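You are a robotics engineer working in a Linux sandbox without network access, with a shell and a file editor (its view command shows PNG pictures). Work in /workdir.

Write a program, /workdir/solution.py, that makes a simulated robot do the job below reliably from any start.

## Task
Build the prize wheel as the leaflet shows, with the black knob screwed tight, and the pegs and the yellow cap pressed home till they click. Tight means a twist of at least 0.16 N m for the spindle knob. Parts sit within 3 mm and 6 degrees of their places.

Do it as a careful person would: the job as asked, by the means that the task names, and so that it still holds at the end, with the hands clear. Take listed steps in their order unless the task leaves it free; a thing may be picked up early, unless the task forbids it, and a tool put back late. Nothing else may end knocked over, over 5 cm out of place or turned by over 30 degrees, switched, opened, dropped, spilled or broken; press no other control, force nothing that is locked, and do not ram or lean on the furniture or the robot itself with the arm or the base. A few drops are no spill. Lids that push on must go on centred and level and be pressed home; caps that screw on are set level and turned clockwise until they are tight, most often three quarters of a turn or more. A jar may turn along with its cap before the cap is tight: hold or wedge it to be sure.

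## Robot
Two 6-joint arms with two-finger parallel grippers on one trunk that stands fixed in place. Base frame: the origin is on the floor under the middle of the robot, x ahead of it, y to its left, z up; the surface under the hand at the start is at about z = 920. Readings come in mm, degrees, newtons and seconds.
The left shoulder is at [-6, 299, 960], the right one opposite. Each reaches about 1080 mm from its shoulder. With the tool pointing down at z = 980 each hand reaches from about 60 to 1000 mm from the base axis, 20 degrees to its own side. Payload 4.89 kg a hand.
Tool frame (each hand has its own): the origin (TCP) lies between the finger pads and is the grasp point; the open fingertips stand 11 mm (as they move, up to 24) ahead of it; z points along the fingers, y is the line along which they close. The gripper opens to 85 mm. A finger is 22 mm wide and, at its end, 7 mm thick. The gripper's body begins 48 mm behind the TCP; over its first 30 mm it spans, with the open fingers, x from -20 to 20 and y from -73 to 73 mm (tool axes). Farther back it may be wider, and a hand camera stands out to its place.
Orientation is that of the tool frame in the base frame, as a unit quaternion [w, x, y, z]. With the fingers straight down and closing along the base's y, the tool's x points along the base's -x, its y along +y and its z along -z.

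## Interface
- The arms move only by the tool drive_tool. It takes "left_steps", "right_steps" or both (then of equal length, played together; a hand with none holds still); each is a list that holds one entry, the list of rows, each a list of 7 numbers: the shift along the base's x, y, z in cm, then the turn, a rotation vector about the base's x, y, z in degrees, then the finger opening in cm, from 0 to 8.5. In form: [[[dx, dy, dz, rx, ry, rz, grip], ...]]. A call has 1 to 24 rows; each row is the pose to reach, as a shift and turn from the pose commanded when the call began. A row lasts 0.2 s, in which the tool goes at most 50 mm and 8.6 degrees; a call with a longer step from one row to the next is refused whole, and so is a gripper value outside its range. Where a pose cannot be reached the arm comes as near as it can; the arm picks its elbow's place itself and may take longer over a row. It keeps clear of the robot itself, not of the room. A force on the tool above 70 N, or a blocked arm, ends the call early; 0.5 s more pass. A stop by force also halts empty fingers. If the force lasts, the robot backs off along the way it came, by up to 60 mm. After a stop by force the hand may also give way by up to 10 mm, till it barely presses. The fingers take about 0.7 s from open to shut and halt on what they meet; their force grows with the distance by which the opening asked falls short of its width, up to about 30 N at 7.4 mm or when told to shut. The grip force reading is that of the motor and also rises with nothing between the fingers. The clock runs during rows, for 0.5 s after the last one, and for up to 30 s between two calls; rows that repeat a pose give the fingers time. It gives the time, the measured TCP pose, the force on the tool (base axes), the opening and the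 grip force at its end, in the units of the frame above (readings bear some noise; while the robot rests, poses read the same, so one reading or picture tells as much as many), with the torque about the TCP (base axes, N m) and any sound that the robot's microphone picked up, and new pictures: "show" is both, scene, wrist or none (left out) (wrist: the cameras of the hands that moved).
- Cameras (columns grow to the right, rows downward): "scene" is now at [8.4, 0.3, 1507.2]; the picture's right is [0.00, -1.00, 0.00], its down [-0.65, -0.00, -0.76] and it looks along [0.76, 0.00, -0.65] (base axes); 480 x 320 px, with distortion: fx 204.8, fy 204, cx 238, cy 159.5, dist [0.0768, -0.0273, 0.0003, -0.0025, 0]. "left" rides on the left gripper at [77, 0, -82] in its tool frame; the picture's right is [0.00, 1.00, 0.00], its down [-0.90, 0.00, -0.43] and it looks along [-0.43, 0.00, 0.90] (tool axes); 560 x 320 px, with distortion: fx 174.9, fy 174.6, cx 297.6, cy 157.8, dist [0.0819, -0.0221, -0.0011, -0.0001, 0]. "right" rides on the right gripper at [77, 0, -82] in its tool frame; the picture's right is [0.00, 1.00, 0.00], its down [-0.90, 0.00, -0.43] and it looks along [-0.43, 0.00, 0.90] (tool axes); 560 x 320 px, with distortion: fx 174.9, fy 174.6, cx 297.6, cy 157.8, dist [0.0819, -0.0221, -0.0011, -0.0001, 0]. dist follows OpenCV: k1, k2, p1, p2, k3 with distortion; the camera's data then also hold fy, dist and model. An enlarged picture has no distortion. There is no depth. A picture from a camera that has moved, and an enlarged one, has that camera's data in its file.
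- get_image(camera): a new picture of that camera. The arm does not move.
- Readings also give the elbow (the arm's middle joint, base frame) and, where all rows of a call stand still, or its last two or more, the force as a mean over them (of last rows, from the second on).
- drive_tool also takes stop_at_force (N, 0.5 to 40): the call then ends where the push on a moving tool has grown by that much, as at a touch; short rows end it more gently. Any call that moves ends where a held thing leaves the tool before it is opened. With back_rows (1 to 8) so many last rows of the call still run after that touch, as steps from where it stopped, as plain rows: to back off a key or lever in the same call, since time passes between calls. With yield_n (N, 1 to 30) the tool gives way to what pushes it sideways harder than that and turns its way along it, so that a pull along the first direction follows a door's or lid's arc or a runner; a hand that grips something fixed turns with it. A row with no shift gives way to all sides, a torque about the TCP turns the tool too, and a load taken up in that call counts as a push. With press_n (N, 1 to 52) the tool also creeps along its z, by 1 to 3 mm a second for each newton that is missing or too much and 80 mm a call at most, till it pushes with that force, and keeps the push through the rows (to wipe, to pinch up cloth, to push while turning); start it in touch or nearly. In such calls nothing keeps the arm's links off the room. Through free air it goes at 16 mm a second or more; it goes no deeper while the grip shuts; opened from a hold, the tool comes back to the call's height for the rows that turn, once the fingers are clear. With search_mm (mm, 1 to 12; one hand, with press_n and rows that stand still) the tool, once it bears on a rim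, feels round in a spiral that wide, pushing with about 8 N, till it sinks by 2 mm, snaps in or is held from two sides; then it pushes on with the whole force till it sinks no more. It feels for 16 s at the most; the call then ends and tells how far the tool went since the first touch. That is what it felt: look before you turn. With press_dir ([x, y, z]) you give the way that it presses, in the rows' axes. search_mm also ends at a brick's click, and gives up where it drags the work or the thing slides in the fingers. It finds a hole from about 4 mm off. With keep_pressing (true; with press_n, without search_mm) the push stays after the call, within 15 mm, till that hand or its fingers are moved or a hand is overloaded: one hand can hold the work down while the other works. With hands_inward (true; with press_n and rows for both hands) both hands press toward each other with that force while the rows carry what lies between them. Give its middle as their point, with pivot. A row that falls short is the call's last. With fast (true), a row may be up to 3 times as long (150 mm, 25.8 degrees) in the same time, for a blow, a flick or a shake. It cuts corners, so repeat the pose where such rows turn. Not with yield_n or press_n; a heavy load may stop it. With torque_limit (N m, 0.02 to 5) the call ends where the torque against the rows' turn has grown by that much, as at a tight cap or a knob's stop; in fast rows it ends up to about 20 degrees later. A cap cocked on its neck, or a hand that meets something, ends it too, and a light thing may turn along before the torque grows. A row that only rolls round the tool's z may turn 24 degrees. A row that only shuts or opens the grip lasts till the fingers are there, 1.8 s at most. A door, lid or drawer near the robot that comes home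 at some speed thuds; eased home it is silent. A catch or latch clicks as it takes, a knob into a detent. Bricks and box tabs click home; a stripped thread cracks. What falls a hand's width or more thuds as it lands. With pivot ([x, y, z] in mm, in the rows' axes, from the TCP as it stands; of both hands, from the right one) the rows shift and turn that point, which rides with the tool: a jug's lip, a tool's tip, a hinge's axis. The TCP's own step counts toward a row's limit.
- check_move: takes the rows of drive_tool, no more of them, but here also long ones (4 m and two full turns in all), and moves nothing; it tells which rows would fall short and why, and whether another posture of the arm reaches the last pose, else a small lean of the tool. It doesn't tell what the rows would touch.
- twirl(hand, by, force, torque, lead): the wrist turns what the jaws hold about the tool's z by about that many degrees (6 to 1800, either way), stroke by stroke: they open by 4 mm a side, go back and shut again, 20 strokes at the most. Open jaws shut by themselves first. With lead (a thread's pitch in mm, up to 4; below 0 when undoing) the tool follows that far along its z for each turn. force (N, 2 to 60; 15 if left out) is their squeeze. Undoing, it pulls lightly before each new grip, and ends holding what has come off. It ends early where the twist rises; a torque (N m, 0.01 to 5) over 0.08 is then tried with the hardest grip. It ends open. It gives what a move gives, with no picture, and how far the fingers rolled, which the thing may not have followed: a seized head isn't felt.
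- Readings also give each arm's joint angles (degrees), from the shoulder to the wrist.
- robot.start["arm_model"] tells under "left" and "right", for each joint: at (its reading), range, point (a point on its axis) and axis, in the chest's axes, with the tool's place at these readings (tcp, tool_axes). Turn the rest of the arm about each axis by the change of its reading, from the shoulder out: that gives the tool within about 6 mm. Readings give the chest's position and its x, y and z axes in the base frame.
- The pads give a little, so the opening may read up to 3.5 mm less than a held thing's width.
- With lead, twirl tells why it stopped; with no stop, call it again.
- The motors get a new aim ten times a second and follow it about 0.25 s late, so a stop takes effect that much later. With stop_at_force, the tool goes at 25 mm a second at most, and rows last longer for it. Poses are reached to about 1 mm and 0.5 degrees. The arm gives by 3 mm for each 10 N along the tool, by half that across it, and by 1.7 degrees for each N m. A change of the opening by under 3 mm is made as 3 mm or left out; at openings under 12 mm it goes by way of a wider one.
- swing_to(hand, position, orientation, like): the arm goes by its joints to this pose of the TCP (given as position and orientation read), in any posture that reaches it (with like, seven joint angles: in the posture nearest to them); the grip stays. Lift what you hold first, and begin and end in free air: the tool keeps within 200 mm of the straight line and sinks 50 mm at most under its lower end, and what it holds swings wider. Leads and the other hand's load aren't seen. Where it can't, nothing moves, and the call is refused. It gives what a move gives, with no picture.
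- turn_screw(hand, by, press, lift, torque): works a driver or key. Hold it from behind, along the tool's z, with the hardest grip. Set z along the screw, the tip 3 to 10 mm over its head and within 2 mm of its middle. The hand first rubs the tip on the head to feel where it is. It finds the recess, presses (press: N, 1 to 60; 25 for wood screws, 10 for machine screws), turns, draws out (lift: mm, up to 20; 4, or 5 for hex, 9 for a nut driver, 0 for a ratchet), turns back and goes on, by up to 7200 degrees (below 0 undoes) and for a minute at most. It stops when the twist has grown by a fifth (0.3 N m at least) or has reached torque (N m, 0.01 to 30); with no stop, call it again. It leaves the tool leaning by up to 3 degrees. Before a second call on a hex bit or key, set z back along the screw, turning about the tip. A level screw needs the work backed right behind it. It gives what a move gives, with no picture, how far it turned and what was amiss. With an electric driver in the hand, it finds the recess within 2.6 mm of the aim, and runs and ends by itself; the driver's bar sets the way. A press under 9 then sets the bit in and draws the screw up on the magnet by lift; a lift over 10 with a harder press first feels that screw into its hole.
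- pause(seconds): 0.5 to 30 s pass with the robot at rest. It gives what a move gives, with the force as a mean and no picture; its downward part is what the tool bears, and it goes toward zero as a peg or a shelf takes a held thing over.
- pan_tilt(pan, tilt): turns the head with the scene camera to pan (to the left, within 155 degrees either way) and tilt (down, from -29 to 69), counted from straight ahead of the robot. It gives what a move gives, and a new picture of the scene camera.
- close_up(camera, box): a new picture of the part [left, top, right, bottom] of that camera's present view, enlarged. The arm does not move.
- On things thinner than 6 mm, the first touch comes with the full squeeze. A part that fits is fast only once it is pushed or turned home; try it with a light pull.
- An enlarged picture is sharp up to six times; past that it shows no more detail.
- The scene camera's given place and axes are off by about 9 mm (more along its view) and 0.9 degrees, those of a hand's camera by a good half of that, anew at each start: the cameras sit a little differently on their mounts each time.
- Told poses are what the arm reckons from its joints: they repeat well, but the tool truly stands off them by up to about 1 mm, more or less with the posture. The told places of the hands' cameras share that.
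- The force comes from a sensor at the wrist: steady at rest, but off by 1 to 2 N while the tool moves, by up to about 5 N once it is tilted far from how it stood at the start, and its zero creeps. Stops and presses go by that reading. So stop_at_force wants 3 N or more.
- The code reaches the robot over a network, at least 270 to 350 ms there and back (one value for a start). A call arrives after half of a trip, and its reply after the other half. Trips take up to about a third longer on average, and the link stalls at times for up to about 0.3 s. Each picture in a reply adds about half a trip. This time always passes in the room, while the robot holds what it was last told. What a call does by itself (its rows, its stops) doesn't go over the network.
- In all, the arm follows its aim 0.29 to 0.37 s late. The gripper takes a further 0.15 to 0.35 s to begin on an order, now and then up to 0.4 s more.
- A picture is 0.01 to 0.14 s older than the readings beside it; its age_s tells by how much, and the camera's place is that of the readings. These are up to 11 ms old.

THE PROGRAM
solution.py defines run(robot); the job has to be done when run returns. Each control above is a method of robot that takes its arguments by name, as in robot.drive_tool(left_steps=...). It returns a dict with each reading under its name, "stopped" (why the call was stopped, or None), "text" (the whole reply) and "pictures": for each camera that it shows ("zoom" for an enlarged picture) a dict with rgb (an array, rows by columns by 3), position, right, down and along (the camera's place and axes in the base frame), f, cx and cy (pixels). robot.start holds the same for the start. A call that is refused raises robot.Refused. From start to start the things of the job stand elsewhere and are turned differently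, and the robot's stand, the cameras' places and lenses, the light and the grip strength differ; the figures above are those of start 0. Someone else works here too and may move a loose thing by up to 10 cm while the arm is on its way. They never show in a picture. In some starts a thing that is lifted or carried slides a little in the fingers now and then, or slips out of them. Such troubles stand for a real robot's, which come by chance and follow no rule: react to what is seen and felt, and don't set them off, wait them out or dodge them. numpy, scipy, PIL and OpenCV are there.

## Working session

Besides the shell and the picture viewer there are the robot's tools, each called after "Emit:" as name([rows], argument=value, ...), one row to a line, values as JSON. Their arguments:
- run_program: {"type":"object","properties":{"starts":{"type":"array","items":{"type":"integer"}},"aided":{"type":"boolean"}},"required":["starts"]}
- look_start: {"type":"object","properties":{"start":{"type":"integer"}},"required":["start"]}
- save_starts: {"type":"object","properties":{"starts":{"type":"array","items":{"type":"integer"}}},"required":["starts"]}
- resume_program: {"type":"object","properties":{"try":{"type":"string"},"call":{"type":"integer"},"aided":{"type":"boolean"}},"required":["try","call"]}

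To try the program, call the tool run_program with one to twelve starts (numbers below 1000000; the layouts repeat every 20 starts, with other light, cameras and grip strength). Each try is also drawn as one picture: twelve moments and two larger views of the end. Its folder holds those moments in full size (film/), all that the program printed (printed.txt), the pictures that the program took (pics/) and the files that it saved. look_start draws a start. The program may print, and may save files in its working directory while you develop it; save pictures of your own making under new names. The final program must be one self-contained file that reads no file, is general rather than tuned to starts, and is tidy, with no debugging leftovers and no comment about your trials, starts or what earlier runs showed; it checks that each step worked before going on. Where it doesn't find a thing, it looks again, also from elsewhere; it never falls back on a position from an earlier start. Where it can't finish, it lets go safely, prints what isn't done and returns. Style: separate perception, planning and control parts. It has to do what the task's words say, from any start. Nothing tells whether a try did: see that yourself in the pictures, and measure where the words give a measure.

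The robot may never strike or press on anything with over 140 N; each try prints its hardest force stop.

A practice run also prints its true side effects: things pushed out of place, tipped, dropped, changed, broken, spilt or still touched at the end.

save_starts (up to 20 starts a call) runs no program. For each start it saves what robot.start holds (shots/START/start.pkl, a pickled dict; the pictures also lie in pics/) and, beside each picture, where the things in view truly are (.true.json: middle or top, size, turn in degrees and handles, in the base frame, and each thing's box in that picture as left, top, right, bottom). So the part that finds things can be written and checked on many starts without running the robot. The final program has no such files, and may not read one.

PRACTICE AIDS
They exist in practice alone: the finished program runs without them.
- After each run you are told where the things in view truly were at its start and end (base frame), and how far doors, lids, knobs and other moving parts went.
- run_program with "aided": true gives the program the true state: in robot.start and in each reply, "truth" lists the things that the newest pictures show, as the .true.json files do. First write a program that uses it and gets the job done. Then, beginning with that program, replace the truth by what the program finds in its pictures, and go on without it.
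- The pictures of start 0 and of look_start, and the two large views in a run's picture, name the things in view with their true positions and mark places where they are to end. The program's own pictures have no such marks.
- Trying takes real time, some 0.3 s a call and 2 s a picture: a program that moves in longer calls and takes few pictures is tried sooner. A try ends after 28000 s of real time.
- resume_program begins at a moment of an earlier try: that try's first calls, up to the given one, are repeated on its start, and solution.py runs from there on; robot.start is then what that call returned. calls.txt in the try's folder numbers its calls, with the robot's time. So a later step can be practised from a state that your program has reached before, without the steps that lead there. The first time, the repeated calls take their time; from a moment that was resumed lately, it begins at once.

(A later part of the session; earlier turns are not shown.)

```bash
cd /workdir; cat src/40_world.py src/50_reach.py src/55_plan.py src/60_arm.py
```

```text
class World:
    """What is known of the bench: the board, what is built so far, and what still lies about."""

    def __init__(self):
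        self.level = BENCH_LEVEL
        self.board = None           # pose, length, width
        self.built, self.loose, self.holders = [], [], []

    def part(self, kind):
        """The built part of that kind, or None."""
        return next((thing for thing in self.built if thing.kind is kind), None)

    def bodies(self, without=None, holders=True):
        things = [thing.body for thing in self.built + self.loose if thing is not without]
        return things + [(holder.kind.holder, holder.pose) for holder in self.holders if holders]

    def holder_of(self, thing):
        return next((holder for holder in self.holders if holder.kind is thing.kind
                     and level_distance(holder.pose.p, thing.pose.p) < 8), None)

    def obstacles(self, thing):
        """What a hand that takes the part has to keep clear of."""
        return self.bodies(thing, holders=False) + [
            (holder.kind.holder, holder.pose) for holder in self.holders
            if holder is not self.holder_of(thing)]

    def riders(self, carrier):
        return [thing for thing in self.built if thing.carrier is carrier]

    def shift(self, thing, pose):
        """Moves a built part, with all that it carries."""
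        for rider in self.riders(thing):
            self.shift(rider, pose @ thing.pose.inverse() @ rider.pose)
        thing.pose = pose

    def beyond_board(self, point):
        """How far a point lies outside the board's outline (negative: inside)."""
        pose, length, width = self.board
        return float((np.abs(pose.local(point)[:2]) - [length / 2, width / 2]).max())

    def ceiling(self):
        """A height that clears everything on the board."""
        return max([self.level + 81] + [thing.points[:, 2].max() for thing in self.built]) + 16

    def place(self, thing, pose):
        """Notes a better pose for a loose part, and for the holder that it sits in."""
        holder = self.holder_of(thing)
        thing.pose = pose
        if holder and level_distance(holder.pose.p, pose.p) < 12:
            holder.pose = Pose.upright([*pose.p[:2], self.level], pose.yaw)

    def add(self, thing):
        wanted = sum(step.kind is thing.kind for step in STEPS)
        if (thing.kind.holder and not self.holder_of(thing)
                and sum(holder.kind is thing.kind for holder in self.holders) < wanted):
            self.holders.append(Thing(thing.kind, Pose.upright([*thing.pose.p[:2], self.level],
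                                                               thing.pose.yaw)))
        self.loose.append(thing)

    def notice(self, view):
        """Brings the loose parts in line with a picture."""
        found = []
        rough = None if self.part(WHEEL) else spot_wheel(view, self.level)
        if rough:
            match = fit_wheel(view, rough)
            if match.support > 0.6:
                yaw = wrap(match.pose.yaw - self.built[0].pose.yaw, 180) + self.built[0].pose.yaw
                found.append(Thing(WHEEL, Pose.upright([*match.pose.p[:2], self.level], yaw)))
                self.loose = [thing for thing in self.loose if thing.kind is not WHEEL
                              or level_distance(thing.pose.p, match.pose.p) < 10]
        large = self.built + (found or [thing for thing in self.loose if thing.kind is WHEEL])
        found += spot_parts(view, self.level, [thing.body for thing in large],
                            lambda point: self.beyond_board(point) < 30)
        for old in list(self.loose):
            new = next((thing for thing in found if thing.kind is old.kind
                        and level_distance(thing.pose.p, old.pose.p) < 10), None)
            if new:
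                found.remove(new)
                self.place(old, new.pose)
            elif self.is_gone(view, old):
                self.loose.remove(old)
        for thing in found:
            self.add(thing)

    def is_gone(self, view, thing):
        """Whether the picture shows the part's place clearly, and not the part."""
        top = thing.points[thing.points[:, 2] > thing.points[:, 2].max() - 3]
        blockers = [*self.bodies(without=thing, holders=False), *view.hand]
        return (unhidden(view, top, blockers).all()
                and colour_share(view, thing.kind.colour, *thing.body) < 0.04)


# ======================================================================================
# Planning
# ======================================================================================

DOWN = np.diag([-1.0, 1.0, -1.0])


def hand_rotation(yaw=0.0, tilt=0.0):
    """Fingers down and turned by yaw; a positive tilt swings them away from the camera's side."""
    return turn(yaw * Z) @ turn(-tilt * Y) @ DOWN


def swing_and_yaw(R):
    """Splits a hand's rotation into a yaw and the swing that then takes its fingers off plumb."""
    axis = np.cross(-Z, R[:, 2])
    angle = np.degrees(np.arctan2(np.linalg.norm(axis), -R[2, 2]))
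    swing = angle * axis / max(np.linalg.norm(axis), 1e-9)
    return swing, heading((turn(-swing) @ R @ DOWN)[:, 0])


class Reach:
    """What one arm can reach, from the link lengths in the robot's arm model."""

    def __init__(self, model, chest):
        points, axes = np.array(model["point"]), np.array(model["axis"])
        across = unit(axes[1])
        self.base = points[0] + chest
        self.length = sum(np.linalg.norm(np.cross(points[b] - points[a], across))
                          for a, b in ((1, 3), (3, 4)))
        self.offset = (points[5] - points[0]) @ across
        self.wrist = abs((points[6] - points[5]) @ axes[5])
        self.tool = abs((points[5] - np.array(model["tcp"])) @ axes[6])
        self.roll_limit = model["range"][6][1] - 6.0

    def heading(self, pose):
        """The direction of the plane in which the arm bends."""
        centre = pose.p - self.tool * pose.R[:, 2] - self.base
        sine = np.clip(self.offset / np.hypot(centre[0], centre[1]), -1, 1)
        return heading(centre) - np.degrees(np.arcsin(sine))

    def posture(self, pose):
        """How far the arm is short of stretched out (mm), and the roll of its last joint."""
        angle, fingers = np.radians(self.heading(pose)), pose.R[:, 2]
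        across = np.array([-np.sin(angle), np.cos(angle), 0])
        forward = unit(np.cross(fingers, across))
        wrist = pose.p - self.tool * fingers - self.wrist * forward - self.base
        roll = heading([-pose.R[:, 0] @ forward, -pose.R[:, 0] @ np.cross(forward, fingers)])
        return self.length - np.linalg.norm(np.cross(wrist, across)), roll

    def allows(self, pose, slack=12.0):
        spare, roll = self.posture(pose)
        return spare >= slack and abs(roll) <= self.roll_limit

    def drawn_in(self, pose):
        """The pose, drawn towards the shoulder until it is in reach."""
        inward = unit((self.base - pose.p) * [1, 1, 0])
        for _ in range(100):
            if self.posture(pose)[0] >= 10:
                break
            pose = pose.shifted(4 * inward)
        return pose

    def between(self, a, b, step):
        """Poses from a (left out) to b, a row apart, that keep the last joint within its range."""
        (swing_a, yaw_a), (swing_b, yaw_b) = swing_and_yaw(a.R), swing_and_yaw(b.R)
        yaw_a, yaw_b = (self.heading(pose) + wrap(yaw - self.heading(pose))
                        for pose, yaw in ((a, yaw_a), (b, yaw_b)))
        distance, swing = np.linalg.norm(b.p - a.p), np.linalg.norm(swing_b - swing_a)
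        angle = np.hypot(swing, yaw_b - yaw_a)
        count = int(np.ceil(max(distance / step, angle / 7.8, 1)))
        return [Pose(a.p + s * (b.p - a.p), turn(swing_a + s * (swing_b - swing_a))
                     @ hand_rotation(yaw_a + s * (yaw_b - yaw_a)))
                for s in np.arange(1, count + 1) / count]


LOOK_RISE = 45.0        # how far above its grip the hand looks at a part
PEEK_RISE = 70.0        # how far above its carrier a part is held for a look, at the most
LEAST_ROOM = 1.0


@lru_cache(maxsize=None)
def gripper_points(opening):
    """Points over the gripper's faces, in the tool frame."""
    clouds = []
    for box in gripper_boxes(opening):
        spacing = 4 if box[2][1] > -20 else 8
        ticks = [np.linspace(low, high, 2 + int((high - low) / spacing)) for low, high in box]
        points = np.stack(np.meshgrid(*ticks), -1).reshape(-1, 3)
        clouds.append(points[np.isclose(points[:, :, None], box).any((1, 2))])
    return np.vstack(clouds)


def room(hand, opening, bodies):
    """The least gap between the gripper and the bodies as it comes down to a pose, up to 10 mm."""
    points, least = hand.place(gripper_points(round(opening))), 10.0
    for shape, pose in bodies:
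        hull = pose.place(shape.hull)
        near = points[(points[:, :2] > hull.min(0)[:2] - 10).all(1) & (points < hull.max(0) + 10).all(1)]
        if len(near):
            least = min(least, shape.distance(pose.local(np.vstack([near, near + 20 * Z]))).min())
    return least


@dataclass
class Grip:
    """How a hand takes a part: turned by yaw against it, tilted, and opened so far before."""
    side: str
    yaw: float
    tilt: float
    opening: float

    def hand(self, kind, pose):
        R, angle = hand_rotation(pose.yaw + self.yaw, self.tilt), np.radians(self.tilt)
        height = kind.tip + 11 * (np.cos(angle) + abs(np.sin(angle)))
        return Pose(pose.place([kind.grip_x, 0, height]) - R @ pad_middle(kind.width), R)


def between_pads(kind, held):
    """A part's pose in the tool frame once the pads have centred and squared it."""
    axis = held.R[:, 2]
    held = held.turned(np.degrees(np.cross(axis, axis * [1, 0, 1])), pad_middle(kind.width))
    if kind.flats:
        held = held.turned(wrap(heading(held.R[1, [1, 0]] * [1, -1]), 90) * held.R[:, 2], held.p)
    return held.shifted(-held.p[1] * Y)


def look_rise(kind):
    return max(LOOK_RISE, kind.height - kind.tip + 20)


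def strain(reach, hand, rise):
    """A cost for working at a pose and up to rise above it; infinite if it is out of reach."""
    (spare, roll), (high_spare, _) = reach.posture(hand), reach.posture(hand.shifted(rise * Z))
    spare = min(spare, high_spare)
    if spare < 12 or abs(roll) > reach.roll_limit:
        return np.inf
    return 0.008 * abs(roll) + 0.05 * max(45 - spare, 0) + 0.004 * level_distance(hand.p, reach.base)


def crowding(hand, opening, bodies):
    gap = room(hand, opening, bodies)
    return np.inf if gap < LEAST_ROOM else 0.8 * max(6 - gap, 0)


def cheapest(options, extra):
    """Of (cost, option) pairs the one that costs least with extra(option), which is slow, added."""
    best = (np.inf, None)
    for cost, option in sorted(options, key=lambda entry: entry[0]):
        if cost >= best[0]:
            break
        best = min(best, (cost + extra(option), option), key=lambda entry: entry[0])
    return best


def seat_pose(world, step, spin=0.0):
    carrier = world.part(step.carrier).pose
    return Pose.upright(carrier.place(step.seat), carrier.yaw + spin)


def plan_spin(world, step, reach, held):
    """How to turn the held part against its carrier, so that the hand can seat it: cost, spin."""
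    kind, bodies = step.kind, world.bodies()
    hands = {spin: seat_pose(world, step, spin) @ held.inverse()
             for spin in np.arange(0, 360, kind.period or 15)}
    rise = max(step.depth + 0.6 * PEEK_RISE, world.ceiling() - seat_pose(world, step).p[2])
    return cheapest([(strain(reach, hand, rise), spin) for spin, hand in hands.items()],
                    lambda spin: crowding(hands[spin], kind.width + 10, bodies))


def plan_grip(world, step, thing, reaches, surcharge):
    """The best grip for taking a part to its seat: cost, grip. surcharge(grip) adds to the cost."""
    kind, bodies = thing.kind, world.obstacles(thing)
    tilts = (0,) if kind is KNOB else (0, -10, 10, -20, 20, -30, 30)
    options = []
    for side, yaw, tilt in product(reaches, np.arange(0, 360, kind.flats or 15), tilts):
        for gap in (7.0, 3.5):
            grip = Grip(side, yaw, tilt, kind.width + 2 * gap)
            cost = strain(reaches[side], grip.hand(kind, thing.pose), look_rise(kind) + 25)
            options.append((cost + 0.12 * abs(tilt) + 0.5 * (7 - gap) + surcharge(grip), grip))
    seatings = {}

    def extra(grip):
        hand = grip.hand(kind, thing.pose)
        cost = crowding(hand, grip.opening, bodies)
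        key = (grip.side, grip.tilt, grip.yaw if kind.period else 0)
        if cost < np.inf and key not in seatings:
            seatings[key] = plan_spin(world, step, reaches[grip.side], hand.inverse() @ thing.pose)[0]
        return cost + seatings.get(key, np.inf)

    return cheapest(options, extra)


def route(reach, start, goal, ceiling, load):
    """Waypoints up, across and down that keep the load (points in the tool frame) over the ceiling."""
    if level_distance(start.p, goal.p) < 8 and np.linalg.norm(turn_vector(goal.R @ start.R.T)) < 8:
        return [goal]
    up, over = (reach.drawn_in(pose.shifted(max(ceiling - pose.place(load)[:, 2].min(), 0) * Z))
                for pose in (start, goal))
    return [up, up, over, over, goal]


def vantage(reach, camera, target, distance, yaw=0.0, tilt=0.0, aim=(-0.2, 0.0)):
    """A hand pose from which its camera sees the target that far off, in a direction of the tool."""
    R = hand_rotation(reach.heading(Pose(target, DOWN)) + yaw, tilt)
    return reach.drawn_in(Pose(target - R @ (distance * unit(np.array([*aim, 1])) + camera.p), R))


def peek_rise(step, entry, shape, camera_above):
    """How high over the entry the part is held so that it no longer hides it from the camera."""
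    marks = np.array([[7, 0, 0], [-7, 0, 0], [0, 7, 0], [0, -7, 0]])
    for rise in np.arange(12, PEEK_RISE + 1, 4):
        spots = entry.R.T @ (marks.T - rise * Z[:, None])
        rays = spots.T[:, None] + np.linspace(0, 1, 80)[:, None] * (camera_above - spots.T)[:, None]
        if shape.distance(rays).min() > 0.5:
            return rise
    return 25.0


# ======================================================================================
# Control
# ======================================================================================

GIVE = 0.3          # mm per N by which the arm gives along the tool
MOST_ROWS = 24


def pose_of(reply, side):
    w, x, y, z = reply[side + "_orientation"]
    return Pose(reply[side + "_position"], Rotation.from_quat([x, y, z, w]).as_matrix())


def enlarge(robot, name, lens, camera, points, margin):
    """An enlarged picture round the points; lens is any plain picture of that camera."""
    size = np.array(lens["rgb"].shape[1::-1])
    low, high = np.zeros(2), size
    if points is not None:
        seen = camera.local(points)
        depth = np.maximum(seen[:, 2:], 30.0)
        flat = seen[:, :2] / depth
        squared = np.minimum((flat ** 2).sum(1, keepdims=True), 2.0)
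        k1, k2 = lens.get("dist", (0, 0))[:2]
        pixels = [lens["cx"], lens["cy"]] + lens["f"] * flat * (1 + k1 * squared + k2 * squared ** 2)
        spare = margin * lens["f"] / depth
        low, high = (pixels - spare).min(0), (pixels + spare).max(0)
    half = size / 2 * np.clip(((high - low) / size).max(), 1 / 6, 1)
    middle = np.clip((low + high) / 2, half, size - half)
    box = [int(round(value)) for value in (*(middle - half), *(middle + half))]
    return robot.close_up(camera=name, box=box)["pictures"]["zoom"]


class Arm:
    """One arm with its gripper and camera."""

    def __init__(self, robot, side):
        self.robot, self.side = robot, side
        start = robot.start
        self.reach = Reach(start["arm_model"][side], np.array(start["chest position"]))
        self.reply = start
        self.aim = self.pose
        self.opening = min(self.width, 85.0)
        self.lens = start["pictures"][side]
        self.told_camera = self.pose.inverse() @ View(self.lens).told
        self.mount = None
        self.clicked = False

    @property
    def pose(self):
        return pose_of(self.reply, self.side)

    @property
    def width(self):
        return float(self.reply[self.side + "_grip_width"])

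    @property
    def force(self):
        return np.array(self.reply[self.side + "_contact_force"], float)

    @property
    def moment(self):
        return np.array(self.reply[self.side + "_moment"], float)

    @property
    def camera(self):
        """The camera's pose in the tool frame."""
        return self.told_camera @ (self.mount or Pose())

    def drive(self, steps, **options):
        """Plays (pose, opening) steps; returns why they were stopped, or None."""
        for first in range(0, len(steps), MOST_ROWS):
            part = steps[first:first + MOST_ROWS]
            rows = [[float(value) for value in (*(pose.p - self.aim.p) / 10,
                                                *turn_vector(pose.R @ self.aim.R.T), opening / 10)]
                    for pose, opening in part]
            self.reply = self.robot.drive_tool(**{self.side + "_steps": [rows]}, **options)
            self.aim, self.opening = part[-1]
            self.clicked |= any(word in str(self.reply.get("heard", "")) for word in ("snap", "click"))
            error = self.pose.p - self.aim.p
            if self.reply["stopped"] or "press_n" in options or np.linalg.norm(error) > 2.5:
                self.aim = self.pose
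            else:
                drift = turn_vector(self.pose.R @ self.aim.R.T)
                self.aim = Pose(self.aim.p + 0.3 * error, turn(0.3 * drift) @ self.aim.R)
            if self.reply["stopped"]:
                return self.reply["stopped"]
        return None

    def move(self, *waypoints, opening=None, step=45.0, **options):
        """Goes through the waypoints, at most step mm a row."""
        opening = self.opening if opening is None else opening
        poses = []
        for a, b in zip((self.aim, *waypoints), waypoints):
            poses += self.reach.between(a, b, step)
        return self.drive([(pose, opening) for pose in poses], **options)

    def settle(self, pose):
        """Takes up what is left of the way to a pose."""
        for _ in range(2):
            if np.linalg.norm((self.pose.p - pose.p)[:2]) > 0.2:
                self.aim = self.pose
                self.drive([(pose, self.opening)])

    def roll(self, angle, rise=0.0, row=23.0, **options):
        """Turns the plumb tool about its own axis, anticlockwise as seen from above."""
        count = max(int(np.ceil(abs(angle) / row)), 1)
        shares = np.arange(1, count + 1) / count
        rows = [[0.0, 0.0, float(rise * s / 10), 0.0, 0.0, float(angle * s), self.opening / 10]
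                for s in shares]
        self.reply = self.robot.drive_tool(**{self.side + "_steps": [rows]}, **options)
        goal = self.aim.turned(angle * Z, self.aim.p).shifted(rise * Z)
        self.aim = self.pose if self.reply["stopped"] else goal
        return self.reply["stopped"]

    def set_opening(self, opening):
        self.drive([(self.aim, opening)])

    def press(self, force, **options):
        """Pushes straight down with that force."""
        rows = 2 if "search_mm" in options else 4
        return self.drive([(self.aim, self.opening)] * rows, press_n=float(force),
                          press_dir=[0, 0, -1], **options)

    def look(self, points=None, margin=10.0):
        """A view of the hand's camera, enlarged round the points."""
        picture = enlarge(self.robot, self.side, self.lens, self.pose @ self.camera,
                          None if points is None else np.atleast_2d(points), margin)
        return View(picture, self.mount, (gripper_shape(self.width), self.pose))
```

```bash
cd /workdir; cat src/70_job.py dev/logger.py
```

```text
# ======================================================================================
# The job
# ======================================================================================

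OPEN = 85.0
PITCH = 1.25            # of the spindle's thread
TIGHT = 0.27            # N m to which the knob is screwed
CALIBRATION_VIEWS = [dict(distance=225, aim=(-0.3, 0)), dict(distance=225, yaw=-70, aim=(-0.3, 0.3)),
                     dict(distance=245, tilt=28, aim=(-0.05, 0)),
                     dict(distance=225, yaw=70, aim=(-0.3, -0.3))]


class Setback(Exception):
    """Something went wrong that another go may mend."""


def around(point, reach):
    return point + reach * np.array([X + Y, X - Y, Y - X, -X - Y])


class Builder:
    def __init__(self, robot):
        self.robot, self.world = robot, World()
        self.arms = {side: Arm(robot, side) for side in ("left", "right")}
        self.arm = None             # the one at work; the other is parked
        self.levels = {}            # the board's height as each calibrated hand measures it
        self.holding = None         # the part in the fingers, with its pose in the tool frame
        self.surveys = [0, 0]       # how often each half of the board was looked over
        self.done = 0

    # ---- moving about

    def travel(self, goal, opening=None):
        """Takes the working hand to a pose, over everything on the board."""
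        arm = self.arm
        load = gripper_points(round(arm.width))
        if self.holding:
            load = np.vstack([load, self.holding.points])
        *approach, last = route(arm.reach, arm.aim, goal, self.world.ceiling(), load)
        if arm.move(*approach, last, opening=opening, step=36.0 if self.holding else 45.0):
            raise Setback("the hand was stopped on its way")
        self.check_hold()

    def check_hold(self):
        if self.holding and abs(self.arm.width - self.holding.kind.width) > 4.5:
            kind, self.holding = self.holding.kind, None
            raise Setback(f"the {kind.name} is not in the fingers")

    def park(self):
        if self.arm:
            outward = np.sign(self.arm.reach.base[1])
            self.travel(Pose(self.arm.reach.base + [385, 150 * outward, 240], DOWN), OPEN)
        self.arm = None

    def use(self, side):
        """Puts that arm to work, with its camera calibrated and its own measure of the plinth."""
        if self.arm is self.arms[side]:
            return
        self.park()
        self.arm = self.arms[side]
        try:
            if side not in self.levels:
                self.calibrate()
            self.world.level = self.levels[side]
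            if self.world.built:
                plinth = self.world.built[0]
                self.world.shift(plinth, Pose([*plinth.pose.p[:2], self.world.level], plinth.pose.R))
                self.look_from(plinth.pose.place(25 * X + 30 * Z), 250)
                self.inspect()
        except Setback:
            self.park()
            raise

    def nearest_side(self, point):
        return min(self.arms, key=lambda side: level_distance(self.arms[side].reach.base, point))

    def look_from(self, target, distance, **how):
        self.travel(vantage(self.arm.reach, self.arm.camera, target, distance, **how), OPEN)

    # ---- finding things

    def scan_bench(self):
        """A view of the head's camera in which the wheel and the plinth show."""
        for pan, tilt, reach in ((0, 38, 560), (0, 40, 900), (25, 38, 560), (-25, 38, 560)):
            lens = self.robot.pan_tilt(pan=pan, tilt=tilt)["pictures"]["scene"]
            ahead = turn(pan * Z) @ (750 * X) + BENCH_LEVEL * Z
            view = View(enlarge(self.robot, "scene", lens, View(lens).told,
                                ahead + reach * np.array([Y, -Y]), 60))
            if spot_wheel(view, BENCH_LEVEL) and spot_plinth(view, BENCH_LEVEL):
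                return view
        raise Setback("the kit is not to be seen")

    def find_kit(self):
        world = self.world
        for self.arm in self.arms.values():
            self.park()
        scene = self.scan_bench()
        world.loose = [Thing(WHEEL, spot_wheel(scene, BENCH_LEVEL))]
        self.use(self.nearest_side(world.loose[0].pose.p))
        rough = spot_plinth(scene, world.level)
        for yaw in (0, 60, -60):
            self.look_from(rough.p, 260, yaw=yaw)
            view = self.arm.look(around(rough.p, 110), 15)
            plate = spot_plinth(view, world.level)
            match = plate and fit_plinth(view, plate)
            if match and match.support > 0.6:
                break
        else:
            raise Setback("the plinth is not to be seen")
        board, length, width = spot_board(scene, world.level, rough.p)
        world.board = (board.shifted(plate.p - rough.p), length, width)
        world.built = [Thing(PLINTH, match.pose)]
        world.holders = [Thing(PLINTH, match.pose)]

    def calibrate(self):
        """Measures how the working hand's camera sits on its mount, by four views of the wheel."""
        arm, world = self.arm, self.world
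        wheel = next(thing for thing in world.built + world.loose if thing.kind is WHEEL)
        riders = [thing.body for thing in world.riders(wheel)]
        if wheel in world.loose:
            self.look_from(wheel.pose.p, 330)
            view = arm.look(around(wheel.pose.p, 170))
            rough = spot_wheel(view, world.level)
            if not rough:
                raise Setback("the wheel is not to be seen")
            wheel.pose = fit_wheel(view, rough, heights=range(-10, 41, 8)).pose
            wheel.pose = Pose.upright(wheel.pose.p, wheel.pose.yaw)
            world.level = wheel.pose.p[2]
        views, matches = [], []
        for how in CALIBRATION_VIEWS:
            self.look_from(wheel.pose.place(10 * Z), **how)
            views.append(arm.look(wheel.points, 14))
            matches.append(fit_wheel(views[-1], wheel.pose, riders, (-8, -4, 0, 4, 8)))
            if matches[-1].support < 0.55:
                raise Setback("the wheel is not where it was")
        mount, pose, disagreement = calibrate(views, matches, wheel.pose)
        if disagreement > 1.0:
            raise Setback("the views of the wheel disagree")
        arm.mount = mount
        self.levels[arm.side] = pose.p[2] - (wheel.pose.p[2] - world.level)
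        if wheel in world.loose:
            wheel.pose = Pose.upright(pose.p, pose.yaw)

    def search(self, kind):
        """Looks the board over, from ever other places, until a part of that kind is known."""
        world = self.world
        board, length, width = world.board
        halves = [board.place(way * length / 4 * X) for way in (-1, 1)]
        for yaw, tilt in ((0, 0), (150, -10), (-75, 0), (75, 0)):
            order = sorted(range(2), key=lambda k: (self.surveys[k],
                                                    self.nearest_side(halves[k]) != self.arm.side))
            for k in order:
                if any(thing.kind is kind for thing in world.loose):
                    return
                self.use(self.nearest_side(halves[k]))
                self.look_from(halves[k], 335, yaw=yaw, tilt=tilt, aim=(-0.16, 0))
                world.notice(self.arm.look(around(halves[k], 150), 10))
                self.surveys[k] += 1
        if not any(thing.kind is kind for thing in world.loose):
            raise Setback(f"no {kind.name} is to be seen")

    def inspect(self):
        """Looks at what is built, and follows the plinth and the wheel; returns the view."""
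        world = self.world
        plinth, wheel = world.built[0], world.part(WHEEL)
        view = self.arm.look(np.vstack([thing.points for thing in world.built]), 5)
        match = refine(view, *plinth.body, TURNING, world.bodies(plinth, holders=False), reach=3)
        if match.support > 0.6:
            world.shift(plinth, match.pose)
        if wheel:
            blockers = world.bodies(wheel, holders=False)
            pose = refine(view, WHEEL.shape, follow_sectors(view, wheel.pose), TURNING, blockers, reach=3)
            match = refine(view, WHEEL.shape, pose.pose, TURNING, blockers)
            if match.support > 0.6:
                world.shift(wheel, match.pose)
        return view

    # ---- taking a part

    def choose(self, step, failed):
        """The part to take for a step, and the grip."""
        def surcharge(grip):
            alike = sum(other.side == grip.side and abs(wrap(other.yaw - grip.yaw, 180)) < 20
                        for other in failed)
            return 3.0 * alike + 1.5 * (grip.side != self.arm.side)

        self.search(step.kind)
        reaches = {side: arm.reach for side, arm in self.arms.items()}
        things = sorted((thing for thing in self.world.loose if thing.kind is step.kind),
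                        key=lambda thing: level_distance(thing.pose.p, self.world.built[0].pose.p))
        for thing in things:
            cost, grip = plan_grip(self.world, step, thing, reaches, surcharge)
            if cost < np.inf:
                return thing, grip
        raise Setback(f"the {step.kind.name} is out of reach or hemmed in")

    def approach(self, step, failed):
        """Brings the open hand over a part, and measures that from there."""
        world, kind = self.world, step.kind
        thing, grip = self.choose(step, failed)
        for _ in range(5):
            self.use(grip.side)
            self.travel(grip.hand(kind, thing.pose).shifted(look_rise(kind) * Z), grip.opening)
            expected, first = thing.pose, grip
            world.notice(self.arm.look(around(thing.pose.p, 70), 15))
            if thing not in world.loose or crowding(grip.hand(kind, thing.pose), grip.opening,
                                                    world.obstacles(thing)) > 3:
                thing, grip = self.choose(step, failed)
            if grip == first and level_distance(thing.pose.p, expected.p) < 15:
                break
        view = self.arm.look(thing.points, 6)
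        holder = world.holder_of(thing)
        blockers = world.bodies(thing, holders=False) + ([(kind.holder, holder.pose)] if holder else [])
        match = fit_resting(view, thing, {world.level, world.level + kind.raised}, blockers)
        if match.support < 0.5:
            world.loose.remove(thing)
            raise Setback(f"the {kind.name} is not where it was")
        world.place(thing, match.pose)
        return thing, grip

    def pick(self, step, failed):
        thing, grip = self.approach(step, failed)
        arm, kind = self.arm, step.kind
        failed.append(grip)
        hand = grip.hand(kind, thing.pose)
        arm.move(hand.shifted((kind.height - kind.tip + 6) * Z))
        if arm.move(hand, step=5.0, stop_at_force=5.0):
            raise Setback(f"the fingers met something on the way to the {kind.name}")
        arm.set_opening(0.0)
        self.world.loose.remove(thing)
        self.holding = Thing(kind, between_pads(kind, arm.pose.inverse() @ thing.pose))
        self.check_hold()
        failed.pop()
        arm.move(arm.aim.shifted(24 * Z), step=8.0)
        self.check_hold()

    # ---- putting it in

    def aim(self, step):
        """Holds the part over its place and measures both; returns the pose to seat it in."""
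        arm, world, held = self.arm, self.world, self.holding
        cost, spin = plan_spin(world, step, arm.reach, held.pose)
        if cost == np.inf:
            raise Setback(f"the hand can't bring the {step.kind.name} to its place")
        seat, carrier = seat_pose(world, step, spin), world.part(step.carrier)
        entry = seat.shifted(step.depth * Z)
        rise = peek_rise(step, entry, step.kind.shape, held.pose.local(arm.camera.p))
        self.travel(arm.reach.drawn_in(entry.shifted(rise * Z) @ held.pose.inverse()))
        view = arm.look(np.vstack([arm.pose.place(held.points), around(entry.p, 6)]), 4)
        match = fit_held(view, step.kind, arm.pose, held.pose)
        if match.support > 0.45:
            held.pose = arm.pose.inverse() @ match.pose
        blockers = [*world.bodies(carrier, holders=False), (step.kind.shape, arm.pose @ held.pose)]
        point, support = fit_entry(view, carrier, step, blockers)
        return seat.shifted(point - entry.p) if support > 0.45 else seat

    def gap(self, seat, rest):
        """How far the held part is above its seat; rest is the force reading in free air."""
        arm = self.arm
        give = GIVE * (1 + arm.pose.R[2, 2] ** 2) / 2
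        return (arm.pose @ self.holding.pose).p[2] + give * (arm.force - rest)[2] - seat.p[2]

    def lower(self, height, **options):
        """Lowers the hand by a height, until it touches."""
        self.arm.move(self.arm.aim.shifted(-height * Z), stop_at_force=6.0, **options)
        self.check_hold()

    def push(self, force, **options):
        self.arm.press(force, **options)
        self.check_hold()

    def unload(self, rest):
        """Lets the push go that the hand puts on the part."""
        load = self.arm.force - rest
        if np.linalg.norm(load) > 3:
            self.arm.move(self.arm.aim.shifted(load * GIVE * [0.5, 0.5, 1]))

    def slide_on(self, step, seat, rest):
        """Lowers a loosely fitting part to its seat, feeling for the way where it catches."""
        for _ in range(4):
            gap = self.gap(seat, rest)
            if gap > step.depth:
                self.lower(gap - step.depth + 5, step=2.0)
                gap = self.gap(seat, rest)
            if gap < step.depth - 3.5:
                self.lower(gap + 2.5, step=4.0)
                gap = self.gap(seat, rest)
            if gap > 1.6:
                self.push(9.0)
                gap = self.gap(seat, rest)
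            if gap <= 1.6:
                return True
            self.push(10.0, search_mm=3.0)
            self.unload(rest)
        return self.gap(seat, rest) <= 1.6

    def click_in(self, step, seat, rest):
        """Sets a part in its hole or on its pin, and presses it until it clicks."""
        self.arm.clicked = False
        self.lower(self.gap(seat, rest) - step.depth + 8, step=1.5)
        self.push(8.0)
        sag = 2.3 * (step.carrier is WHEEL)
        if self.gap(seat, rest) > step.depth - sag - 1.7:
            return False
        for force in (22.0, 36.0, 50.0):
            if not self.arm.clicked:
                self.push(force)
        return self.arm.clicked

    def screw_on(self, step, seat, rest):
        """Sets the knob on the thread and turns it clockwise, stroke by stroke, until it is tight."""
        arm = self.arm
        self.lower(self.gap(seat, rest) - step.depth + 9, step=2.0)
        self.push(5.0)
        if self.gap(seat, rest) > step.depth - 2:
            return False
        for _ in range(14):
            swing = min(arm.reach.posture(arm.aim)[1] + arm.reach.roll_limit - 22, 300)
            if arm.roll(-swing, -PITCH * swing / 360, torque_limit=0.12):
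                if self.gap(seat, rest) < 1.5:
                    return self.tighten()
            arm.set_opening(step.kind.width + 10)
            arm.roll(arm.reach.roll_limit - 8 - arm.reach.posture(arm.aim)[1])
            arm.set_opening(0.0)
            self.check_hold()
        return False

    def tighten(self):
        arm = self.arm
        arm.set_opening(KNOB.width + 10)
        arm.roll(40 - arm.reach.posture(arm.aim)[1])
        arm.set_opening(0.0)
        free = arm.moment[2]
        for _ in range(6):
            twist = arm.moment[2] - free
            if abs(twist) > 0.85 * TIGHT:
                return True
            arm.roll(-30, row=2.0, torque_limit=max(TIGHT - abs(twist), 0.05))
        return False

    def insert(self, step):
        """Seats the held part, lets it go and checks it."""
        arm, world, kind = self.arm, self.world, step.kind
        way = self.screw_on if kind is KNOB else self.click_in if step.clicks else self.slide_on
        for _ in range(5):
            seat = self.aim(step)
            hover = seat.shifted((step.depth + 3) * Z) @ self.holding.pose.inverse()
            arm.move(hover, step=15.0)
            arm.settle(hover)
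            rest = arm.force
            if way(step, seat, rest):
                break
            self.unload(rest)
            arm.move(hover.shifted(10 * Z), step=10.0)
            self.check_hold()
        else:
            raise Setback(f"the {kind.name} won't go in")
        self.unload(rest)
        if step.carrier is WHEEL:
            seat = self.square_wheel(seat)
        self.let_go()
        carrier = world.part(step.carrier)
        thing = Thing(kind, Pose.upright(seat.p, carrier.pose.yaw), carrier=carrier)
        world.built.append(thing)
        view = self.inspect()
        match = refine(view, *thing.body, TURNING if kind.period else ON_LEVEL,
                       world.bodies(thing, holders=False), reach=3)
        if match.support < 0.4 or level_distance(match.pose.p, thing.pose.p) > 4:
            world.built.remove(thing)
            raise Setback(f"the {kind.name} is not in its place")

    def square_wheel(self, seat):
        """Turns the wheel by the held peg until it stands as in the leaflet; returns the peg's pose."""
        arm, world = self.arm, self.world
        wheel, plinth = world.part(WHEEL), world.built[0]
        square = Pose.upright(wheel.pose.p, plinth.pose.yaw)
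        goal = square.place(wheel.pose.local(seat.p))
        now = (arm.pose @ self.holding.pose).p
        arm.move(arm.aim.shifted((goal - now) * [1, 1, 0] + 1.5 * Z), step=2.0)
        world.shift(wheel, square)
        return Pose(goal, seat.R)

    def let_go(self):
        """Opens the fingers a little, and lifts them clear."""
        arm = self.arm
        arm.set_opening(min(arm.width + 11, OPEN))
        self.holding = None
        self.lift_clear()

    def lift_clear(self):
        arm = self.arm
        lowest = arm.aim.place(gripper_points(round(arm.width)))[:, 2].min()
        rise = max(self.world.ceiling() + 15 - lowest, 0)
        arm.move(arm.aim.shifted(min(rise, 30) * Z), arm.reach.drawn_in(arm.aim.shifted(rise * Z)), step=20.0)

    # ---- the whole

    def persist(self, action, goes):
        for go in range(goes):
            try:
                return action()
            except Setback as setback:
                print(f"Setback: {setback}.")
                if go == goes - 1:
                    raise
                if self.arm and not self.holding:
                    self.let_go()

    def mount(self, step, failed):
        if not self.holding:
            self.pick(step, failed)
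        self.insert(step)

    def build(self):
        self.persist(self.find_kit, 3)
        for step in STEPS:
            failed = []
            self.persist(lambda: self.mount(step, failed), 5)
            self.done += 1
        self.park()


def run(robot):
    builder = Builder(robot)
    try:
        builder.build()
        print("The prize wheel is built.")
    except (Setback, robot.Refused) as trouble:
        print(f"Stopped: {trouble}. Not done:", ", ".join(step.kind.name for step in STEPS[builder.done:]))


# ---- development logger (not part of the final program)
import pickle as _pickle, traceback as _tb, sys as _sys
class _Logged:
    def __init__(s,robot):
        s._r=robot; s.start=robot.start; s.Refused=robot.Refused; s.log=[]; s.last=robot.start; s.notes=[]; s.pics=0; s.trace=open('trace.txt','w')
    def __getattr__(s,name):
        def call(**k):
            r=getattr(s._r,name)(**k)
            if 'left_position' in r: s.last=r
            s.log.append((name,k,{a:b for a,b in r.items()},{a:b for a,b in s.last.items() if a not in('pictures','text','truth')}))
            who=[f.name for f in _tb.extract_stack()[:-1] if f.name not in('<module>','run','<lambda>','persist','build','drive','move','mount','enlarge','look','w')][-3:]
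            if name=='close_up': s.pics+=1; s.say('pic',s.pics-1,k['camera'],'/'.join(who))
            elif name=='drive_tool':
                h='left' if 'left_steps' in k else 'right'
                s.say('/'.join(who),h[0],'t',r['t'],'p',r[h+'_position'],'F',r[h+'_contact_force'],'Mz',r[h+'_moment'][2],'w',r[h+'_grip_width'],{a:b for a,b in k.items() if 'steps' not in a and a!='press_dir'} or '',(r['stopped'] or '')[:120].split('): ')[-1][:70],r.get('heard',''))
            return r
        return call
    def say(s,*a): print(len(s.log),*a,file=s.trace,flush=True)
    def save(s):
        out=[]
        for n,k,r,last in s.log:
            r=dict(r)
            r['pictures']={c:{a:b for a,b in p.items() if a!='rgb'} for c,p in r.get('pictures',{}).items()}
            out.append((n,k,r,last))
        _pickle.dump((s.start,out,s.notes),open('log2.pkl','wb'))
np.set_printoptions(suppress=True,legacy='1.25')
_KINDS=(PLINTH,WHEEL)+SMALL_PARTS
_refine=refine
def refine(view,shape,start,freedom,blockers=(),frame=None,reach=1.6):
    m=_refine(view,shape,start,freedom,blockers,frame,reach)
    name=next((k.name for k in _KINDS if k.shape is shape),None); by=_sys._getframe(1).f_code.co_name
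    if by=='<listcomp>': by=_sys._getframe(2).f_code.co_name
    if name and by!='explain_patch':
        bl=[(next((k.name for k in _KINDS if k.shape is s),None) or next(('holder '+k.name for k in _KINDS if k.holder is s),None),p.p,p.R) for s,p in blockers]
        LOG.notes.append(dict(pic=view.index,by=by,name=name,start=(start.p,start.R),pose=(m.pose.p,m.pose.R),support=m.support,camera=(view.camera.p,view.camera.R),blockers=bl))
        if by not in('fit_wheel','fit_plinth'): LOG.say('   fit',by,name,'pic',view.index,m.pose.p.round(2),turn_vector(m.pose.R).round(1),'d',(m.pose.p-start.p).round(2),round(m.support,2))
    return m
_vinit=View.__init__
def _vi(self,*a,**k):
    _vinit(self,*a,**k); self.index=LOG.pics-1
View.__init__=_vi
def _traced(owner,name,show):
    f=getattr(owner,name) if owner else globals()[name]
    def w(*a,**k):
        r=f(*a,**k); LOG.say('  >',name,show(a,r)); return r
    setattr(owner,name,w) if owner else globals().__setitem__(name,w)
_traced(Builder,'gap',lambda a,r:round(r,2))
_traced(Builder,'aim',lambda a,r:(r.p.round(2),round(r.yaw,1),'held',a[0].holding.pose.p.round(2)))
_traced(None,'fit_wheel',lambda a,r:(r.pose.p.round(2),round(r.pose.yaw,1),round(r.support,2)))
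_traced(None,'plan_grip',lambda a,r:(a[2].kind.name,round(r[0],1),r[1]))
_traced(None,'calibrate',lambda a,r:(r[0].p.round(2),turn_vector(r[0].R).round(2),r[1].p.round(2),round(r[2],2)))
_traced(World,'notice',lambda a,r:' '.join('%s(%d,%d,%d)%.2f'%(t.kind.name[:5],*t.pose.p,t.score) for t in a[0].loose))
_sinit=Setback.__init__
def _si(self,*a): _sinit(self,*a); LOG.say('!!! SETBACK',*a)
Setback.__init__=_si
_run=run
def run(robot):
    global LOG
    LOG=_Logged(robot)
    try: _run(LOG)
    except Exception: print(_tb.format_exc())
    finally: LOG.save(); print('t',LOG.last['t'])
```

```bash
cd /workdir; awk '$1>=95 && $1<=150' runs/013_start3/trace.txt | cut -c1-220; cat dev/show.py dev/lib.py
```

```text
95 insert/screw_on/lower l t 184.1 p [591.1, 101.3, 1048.0] F [-0.4, 0.3, 0.5] Mz 0.01 w 32.0 {'stop_at_force': 6.0} the force on the tool changed by as much as was asked; the commanded p 
96 screw_on/push/press l t 185.8 p [591.1, 101.2, 1048.0] F [-0.7, 0.3, 4.2] Mz 0.02 w 32.0 {'press_n': 5.0}  
96   > gap 12.74
97 _run_code/insert/unload l t 187.0 p [591.2, 101.2, 1048.0] F [-0.1, 0.0, 2.7] Mz 0.01 w 32.0   
98 _run_module_as_main/_run_code/insert l t 188.3 p [592.0, 101.4, 1059.4] F [-0.5, 0.2, -0.4] Mz -0.01 w 32.0   
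99 insert/aim/travel l t 189.6 p [591.8, 101.6, 1087.1] F [-0.3, -0.1, -0.6] Mz -0.01 w 32.0   
100 pic 26 left _run_code/insert/aim
100    fit fit_held knob pic 26 [ 593.14  102.15 1058.26] [ 0.   0.4 29.8] d [ 0.14 -0.04 -0.  ] 0.75
100    fit fit_held knob pic 26 [ 593.89  101.98 1058.58] [-5.1 -8.5 29.7] d [0.08 0.01 0.05] 0.78
100    fit fit_entry plinth pic 26 [593.26 101.86 938.55] [ 0.   0.  -0.1] d [ 0.17 -0.19  0.  ] 0.31
100   > aim (array([ 592.68,  102.05, 1007.85]), 29.9, 'held', array([-0.38,  0.96, 28.86]))
101 _run_module_as_main/_run_code/insert l t 191.8 p [591.3, 101.6, 1050.3] F [-0.3, -0.1, 0.3] Mz 0.02 w 32.0   
101   > gap 13.61
102 insert/screw_on/lower l t 193.6 p [591.5, 101.6, 1048.0] F [0.4, -0.4, 1.4] Mz 0.01 w 32.0 {'stop_at_force': 6.0} the force on the tool changed by as much as was asked; the commanded p 
103 screw_on/push/press l t 195.4 p [591.9, 101.6, 1047.5] F [1.6, -0.2, 3.7] Mz 0.02 w 32.0 {'press_n': 5.0}  
103   > gap 11.84
104 _run_code/insert/unload l t 196.6 p [591.9, 101.6, 1047.5] F [3.2, -0.3, 3.0] Mz 0.02 w 32.0   
105 _run_module_as_main/_run_code/insert l t 197.9 p [590.5, 101.4, 1060.0] F [-0.1, 0.3, -0.8] Mz -0.01 w 32.0   
106 insert/aim/travel l t 199.1 p [590.4, 101.6, 1083.4] F [-0.2, 0.3, -0.3] Mz -0.01 w 32.0   
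107 pic 27 left _run_code/insert/aim
107    fit fit_held knob pic 27 [ 592.1   102.44 1054.57] [ 0.   0.  30.2] d [ 0.12  0.25 -0.  ] 0.72
107    fit fit_held knob pic 27 [ 592.1   102.44 1054.57] [ 0.   0.  30.2] d [ 0.12  0.25 -0.  ] 0.72
107    fit fit_entry plinth pic 27 [593.32 102.12 938.55] [ 0.   0.  -0.1] d [0.23 0.07 0.  ] 0.32
107   > aim (array([ 592.68,  102.05, 1007.85]), 29.9, 'held', array([-0.44,  1.23, 28.86]))
108 _run_module_as_main/_run_code/insert l t 201.3 p [590.6, 101.5, 1050.7] F [-0.2, 0.0, 0.4] Mz 0.02 w 32.0   
109 _run_code/insert/settle l t 202.6 p [590.6, 100.6, 1051.5] F [0.0, 0.0, 0.2] Mz 0.01 w 32.0   
110 _run_code/insert/settle l t 203.8 p [591.5, 101.5, 1051.5] F [-0.6, 0.1, 0.4] Mz 0.01 w 32.0   
110   > gap 14.82
111 insert/screw_on/lower l t 206.1 p [592.2, 101.1, 1044.1] F [0.7, 0.6, 1.2] Mz 0.01 w 32.0 {'stop_at_force': 6.0} the force on the tool changed by as much as was asked; the commanded p 
112 screw_on/push/press l t 207.8 p [592.1, 101.1, 1044.1] F [2.8, 0.9, 5.1] Mz -0.01 w 32.0 {'press_n': 5.0}  
112   > gap 8.83
113 insert/screw_on/roll l t 211.0 p [592.9, 101.3, 1043.5] F [5.3, -1.9, 4.1] Mz 0.05 w 32.0 {'torque_limit': 0.12}  
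114 insert/screw_on/set_opening l t 212.9 p [592.9, 101.2, 1043.5] F [-0.1, -0.5, 0.1] Mz 0.02 w 42.0   
115 insert/screw_on/roll l t 216.8 p [591.4, 101.6, 1041.5] F [-0.3, 0.1, 0.1] Mz 0.0 w 42.0   
116 insert/screw_on/set_opening l t 218.9 p [591.4, 101.7, 1041.6] F [-0.1, 0.1, 0.4] Mz -0.03 w 31.6   
117 insert/screw_on/roll l t 223.9 p [591.6, 100.7, 1040.6] F [-0.1, -2.1, 0.2] Mz 0.05 w 31.6 {'torque_limit': 0.12}  
118 insert/screw_on/set_opening l t 225.3 p [591.6, 101.8, 1040.7] F [0.2, -0.7, 0.4] Mz 0.0 w 42.4   
119 insert/screw_on/roll l t 229.2 p [591.8, 101.6, 1040.6] F [-0.6, 0.0, 1.0] Mz 0.0 w 42.4   
120 insert/screw_on/set_opening l t 230.9 p [591.8, 101.6, 1040.7] F [-0.6, -0.4, 1.3] Mz 0.01 w 31.2   
121 insert/screw_on/roll l t 234.8 p [591.5, 100.7, 1039.5] F [0.2, -2.3, -0.1] Mz 0.05 w 31.2 {'torque_limit': 0.12}  
122 insert/screw_on/set_opening l t 236.4 p [591.6, 101.5, 1039.5] F [0.4, -0.1, 0.3] Mz 0.02 w 42.4   
123 insert/screw_on/roll l t 240.1 p [591.4, 101.4, 1039.7] F [-0.5, -0.7, -0.5] Mz 0.0 w 42.4   
124 insert/screw_on/set_opening l t 242.3 p [591.6, 101.6, 1039.9] F [0.4, 0.9, 0.3] Mz 0.02 w 31.6   
125 insert/screw_on/roll l t 246.1 p [591.5, 100.6, 1038.9] F [0.1, -2.2, 0.0] Mz 0.03 w 31.6 {'torque_limit': 0.12}  
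126 insert/screw_on/set_opening l t 247.7 p [591.3, 101.7, 1038.8] F [-0.1, 0.2, -0.1] Mz 0.01 w 41.6   
127 insert/screw_on/roll l t 251.4 p [591.3, 101.6, 1038.0] F [0.2, -0.4, 0.1] Mz 0.0 w 41.6   
128 insert/screw_on/set_opening l t 253.2 p [591.4, 101.9, 1038.3] F [0.8, 1.1, 0.4] Mz -0.02 w 31.6   
129 insert/screw_on/roll l t 257.0 p [591.3, 100.5, 1037.3] F [-0.7, -2.1, 0.1] Mz 0.04 w 31.6 {'torque_limit': 0.12}  
130 insert/screw_on/set_opening l t 258.6 p [591.1, 101.8, 1037.1] F [0.2, 0.2, 0.0] Mz 0.01 w 42.4   
131 insert/screw_on/roll l t 262.4 p [591.5, 101.4, 1037.3] F [-0.4, -0.2, -0.2] Mz 0.01 w 42.4   
132 insert/screw_on/set_opening l t 264.6 p [591.7, 101.5, 1037.8] F [0.5, 0.7, 0.5] Mz 0.02 w 31.2   
133 insert/screw_on/roll l t 268.7 p [591.7, 101.0, 1036.6] F [3.2, -2.5, 0.2] Mz 0.03 w 31.2 {'torque_limit': 0.12}  
134 insert/screw_on/set_opening l t 270.5 p [591.7, 101.5, 1036.7] F [-0.5, -0.6, 0.0] Mz -0.01 w 42.4   
135 insert/screw_on/roll l t 274.2 p [591.9, 101.1, 1036.3] F [-0.5, -0.5, -0.2] Mz 0.02 w 42.4   
136 insert/screw_on/set_opening l t 276.4 p [592.0, 101.4, 1036.5] F [0.2, 0.4, 0.2] Mz 0.02 w 31.6   
137 insert/screw_on/roll l t 280.2 p [592.0, 100.9, 1035.6] F [3.4, -2.4, 0.2] Mz 0.04 w 31.6 {'torque_limit': 0.12}  
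138 insert/screw_on/set_opening l t 281.8 p [591.6, 101.4, 1035.6] F [-0.5, 0.3, 0.0] Mz 0.01 w 41.6   
139 insert/screw_on/roll l t 285.5 p [591.2, 101.3, 1035.4] F [-0.5, 0.3, 0.5] Mz 0.01 w 41.6   
140 insert/screw_on/set_opening l t 288.0 p [591.4, 101.6, 1035.6] F [0.5, 1.2, 1.0] Mz -0.02 w 31.6   
141 insert/screw_on/roll l t 291.4 p [591.9, 101.8, 1035.3] F [2.2, 3.0, -0.5] Mz -0.06 w 30.8 {'torque_limit': 0.12} the torque grew by the amount asked; the commanded pose is now the mea 
141   > gap -1.64
142 screw_on/tighten/set_opening l t 293.3 p [591.9, 101.9, 1035.4] F [-0.1, 0.3, -0.5] Mz -0.01 w 42.4   
143 screw_on/tighten/roll l t 295.1 p [591.6, 101.3, 1035.1] F [0.1, 0.8, -0.3] Mz 0.0 w 42.4   
144 screw_on/tighten/set_opening l t 296.6 p [591.9, 100.9, 1035.2] F [0.7, -1.5, 0.1] Mz 0.03 w 30.8   
145 screw_on/tighten/roll l t 301.7 p [591.8, 101.1, 1035.1] F [-0.5, 0.2, 0.3] Mz -0.19 w 30.8 {'torque_limit': 0.27} the torque grew by the amount asked; the commanded pose is now the mea 
146 screw_on/tighten/roll l t 303.0 p [591.6, 101.0, 1035.1] F [-0.3, -0.1, -0.3] Mz -0.2 w 30.8 {'torque_limit': 0.05000000000000002} the torque grew by the amount asked; the commanded pose is now the mea 
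147 insert/let_go/set_opening l t 304.6 p [591.6, 101.0, 1035.1] F [0.3, -0.3, -0.2] Mz 0.01 w 42.0   
148 insert/let_go/lift_clear l t 306.2 p [591.4, 101.3, 1072.7] F [-0.4, -0.1, -0.4] Mz 0.0 w 42.0   
149 pic 28 left _run_code/insert/inspect
149    fit inspect plinth pic 28 [591.87 100.97 938.55] [0.  0.  0.4] d [-0.81 -1.08  0.  ] 0.83
149    fit inspect wheel pic 28 [592.68 102.15 970.55] [ 0.   0.  -0.4] d [0.07 1.22 0.  ] 0.9
149    fit inspect wheel pic 28 [592.68 102.15 970.55] [ 0.   0.  -0.4] d [ 0. -0.  0.] 0.9
149    fit insert knob pic 28 [ 592.86  102.11 1007.85] [0.  0.  0.4] d [0.98 1.14 0.  ] 0.9
149   > plan_grip ('peg', 6.4, Grip(side='left', yaw=45, tilt=0, opening=27.0))
150 pick/approach/travel l t 311.4 p [598.3, -57.4, 1021.7] F [-0.4, 0.0, 0.4] Mz 0.02 w 26.8   
"""show.py run pic [pic...] : overlays of the last fits in these pictures"""
from lib import *
K={k.name:k for k in (PLINTH,WHEEL)+SMALL_PARTS}
def view_of(P,notes,i):
    p=P[i]; v=mk(p); ns=[n for n in notes if n['pic']==i]
    if ns: v.camera=Pose(*ns[0]['camera'])
    return v,ns
def blockers_of(n): return [((K[b[7:]].holder if b.startswith('holder') else K[b].shape),Pose(p,R)) for b,p,R in n['blockers'] if b]
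def best(ns):
    d={}
    for n in ns:
        k=(n['by'],n['name'])
        if k not in d or n['support']>=d[k]['support']: d[k]=n
    return list(d.values())
def draw(v,ns,k=1.2,gamma=.7,crop=None):
    im=cv2.resize((255*(v.rgb/255.)**gamma).astype(np.uint8),None,fx=k,fy=k,interpolation=cv2.INTER_CUBIC)
    for j,n in enumerate(best(ns)):
        for u in outline(v,K[n['name']].shape,Pose(*n['pose']),blockers_of(n))[1]:
            q=(u+.5)*k-.5; cv2.circle(im,(int(q[0]*8),int(q[1]*8)),7,[(0,255,255),(255,0,255),(0,255,0)][j%3],-1,cv2.LINE_AA,3)
    out=np.zeros((int(320*k)+2,int(560*k)+2,3),np.uint8); out[:im.shape[0],:im.shape[1]]=im
    return out if crop is None else out[:,int(out.shape[1]*(.5-crop/2)):int(out.shape[1]*(.5+crop/2))].copy()
if __name__=='__main__':
    ims=[]; opt=dict(a[2:].split('=') for a in sys.argv[1:] if a.startswith('--'))
    for a in sys.argv[1:]:
        if a.startswith('--'): continue
        if 'start' in a: st,P,log,notes=load2(a); run=a; continue
        v,ns=view_of(P,notes,int(a)); im=draw(v,ns if opt.get('raw')!='1' else [],float(opt.get('k',1.2)),crop=float(opt['crop']) if 'crop' in opt else None)
        cv2.putText(im,run[4:]+' '+a,(4,14),0,.5,(255,255,255),1); ims.append(im)
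    sheet(ims,int(opt.get('cols',2)))
import glob,pickle,sys
exec(''.join(open(f).read() for f in sorted(glob.glob('/workdir/src/[0-4]*.py'))))
def q2R(q): return Rotation.from_quat([q[1],q[2],q[3],q[0]]).as_matrix()
def load(run):
    st,log=pickle.load(open('/workdir/runs/'+run+'/log.pkl','rb')); out=[]
    for i,(n,k,r,last) in enumerate(log):
        for c,p in r.get('pictures',{}).items():
            if c=='zoom': out.append(dict(p,call=i+1,cam=k.get('camera',c),state=last,truth=r.get('truth')))
    return out
def mk(p,mount=None):
    h=p['cam']; s=p['state']
    tool=Pose(s[h+'_position'],q2R(s[h+'_orientation']))
    v=View(p,mount,(gripper_shape(s[h+'_grip_width']),tool)); v.tool=tool; return v
def overlay(v,items,size=460,half=None,gamma=.75):
    px=np.vstack([outline(v,s,p)[1] for s,p in items[:1]])
    c=(px.min(0)+px.max(0))/2; half=half or (px.max(0)-px.min(0)).max()*.56+4; k=size/(2*half)
    M=np.array([[k,0,size/2-k*c[0]],[0,k,size/2-k*c[1]]])
    im=cv2.warpAffine((255*(v.rgb/255.)**gamma).astype(np.uint8),M,(size,size),flags=cv2.INTER_CUBIC)
    for s,p in items:
        for u in outline(v,s,p)[1]:
            q=M@[*u,1]; cv2.circle(im,(int(q[0]*8),int(q[1]*8)),9,(0,255,255),-1,cv2.LINE_AA,3)
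    return im
def sheet(ims,cols=4,name='/workdir/a.png'):
    ims=ims+[0*ims[0]]*(-len(ims)%cols)
    cv2.imwrite(name,np.vstack([np.hstack(ims[i:i+cols]) for i in range(0,len(ims),cols)])[...,::-1])
def load2(run):
    """zoom pictures of a run (log2.pkl + pics)"""
    st,log,notes=pickle.load(open('/workdir/runs/'+run+'/log2.pkl','rb')); out=[]
    files=sorted(glob.glob('/workdir/runs/%s/pics/*_zoom.png'%run),key=lambda f:int(f.split('/')[-1].split('_')[0]))
    for i,(n,k,r,last) in enumerate(log):
        for c,p in r.get('pictures',{}).items():
            if c=='zoom':
                f=files[len(out)]
                out.append(dict(p,rgb=cv2.imread(f)[...,::-1].copy(),call=i+1,cam=k.get('camera',c),state=last,truth=r.get('truth'),file=f))
    return st,out,log,notes
```

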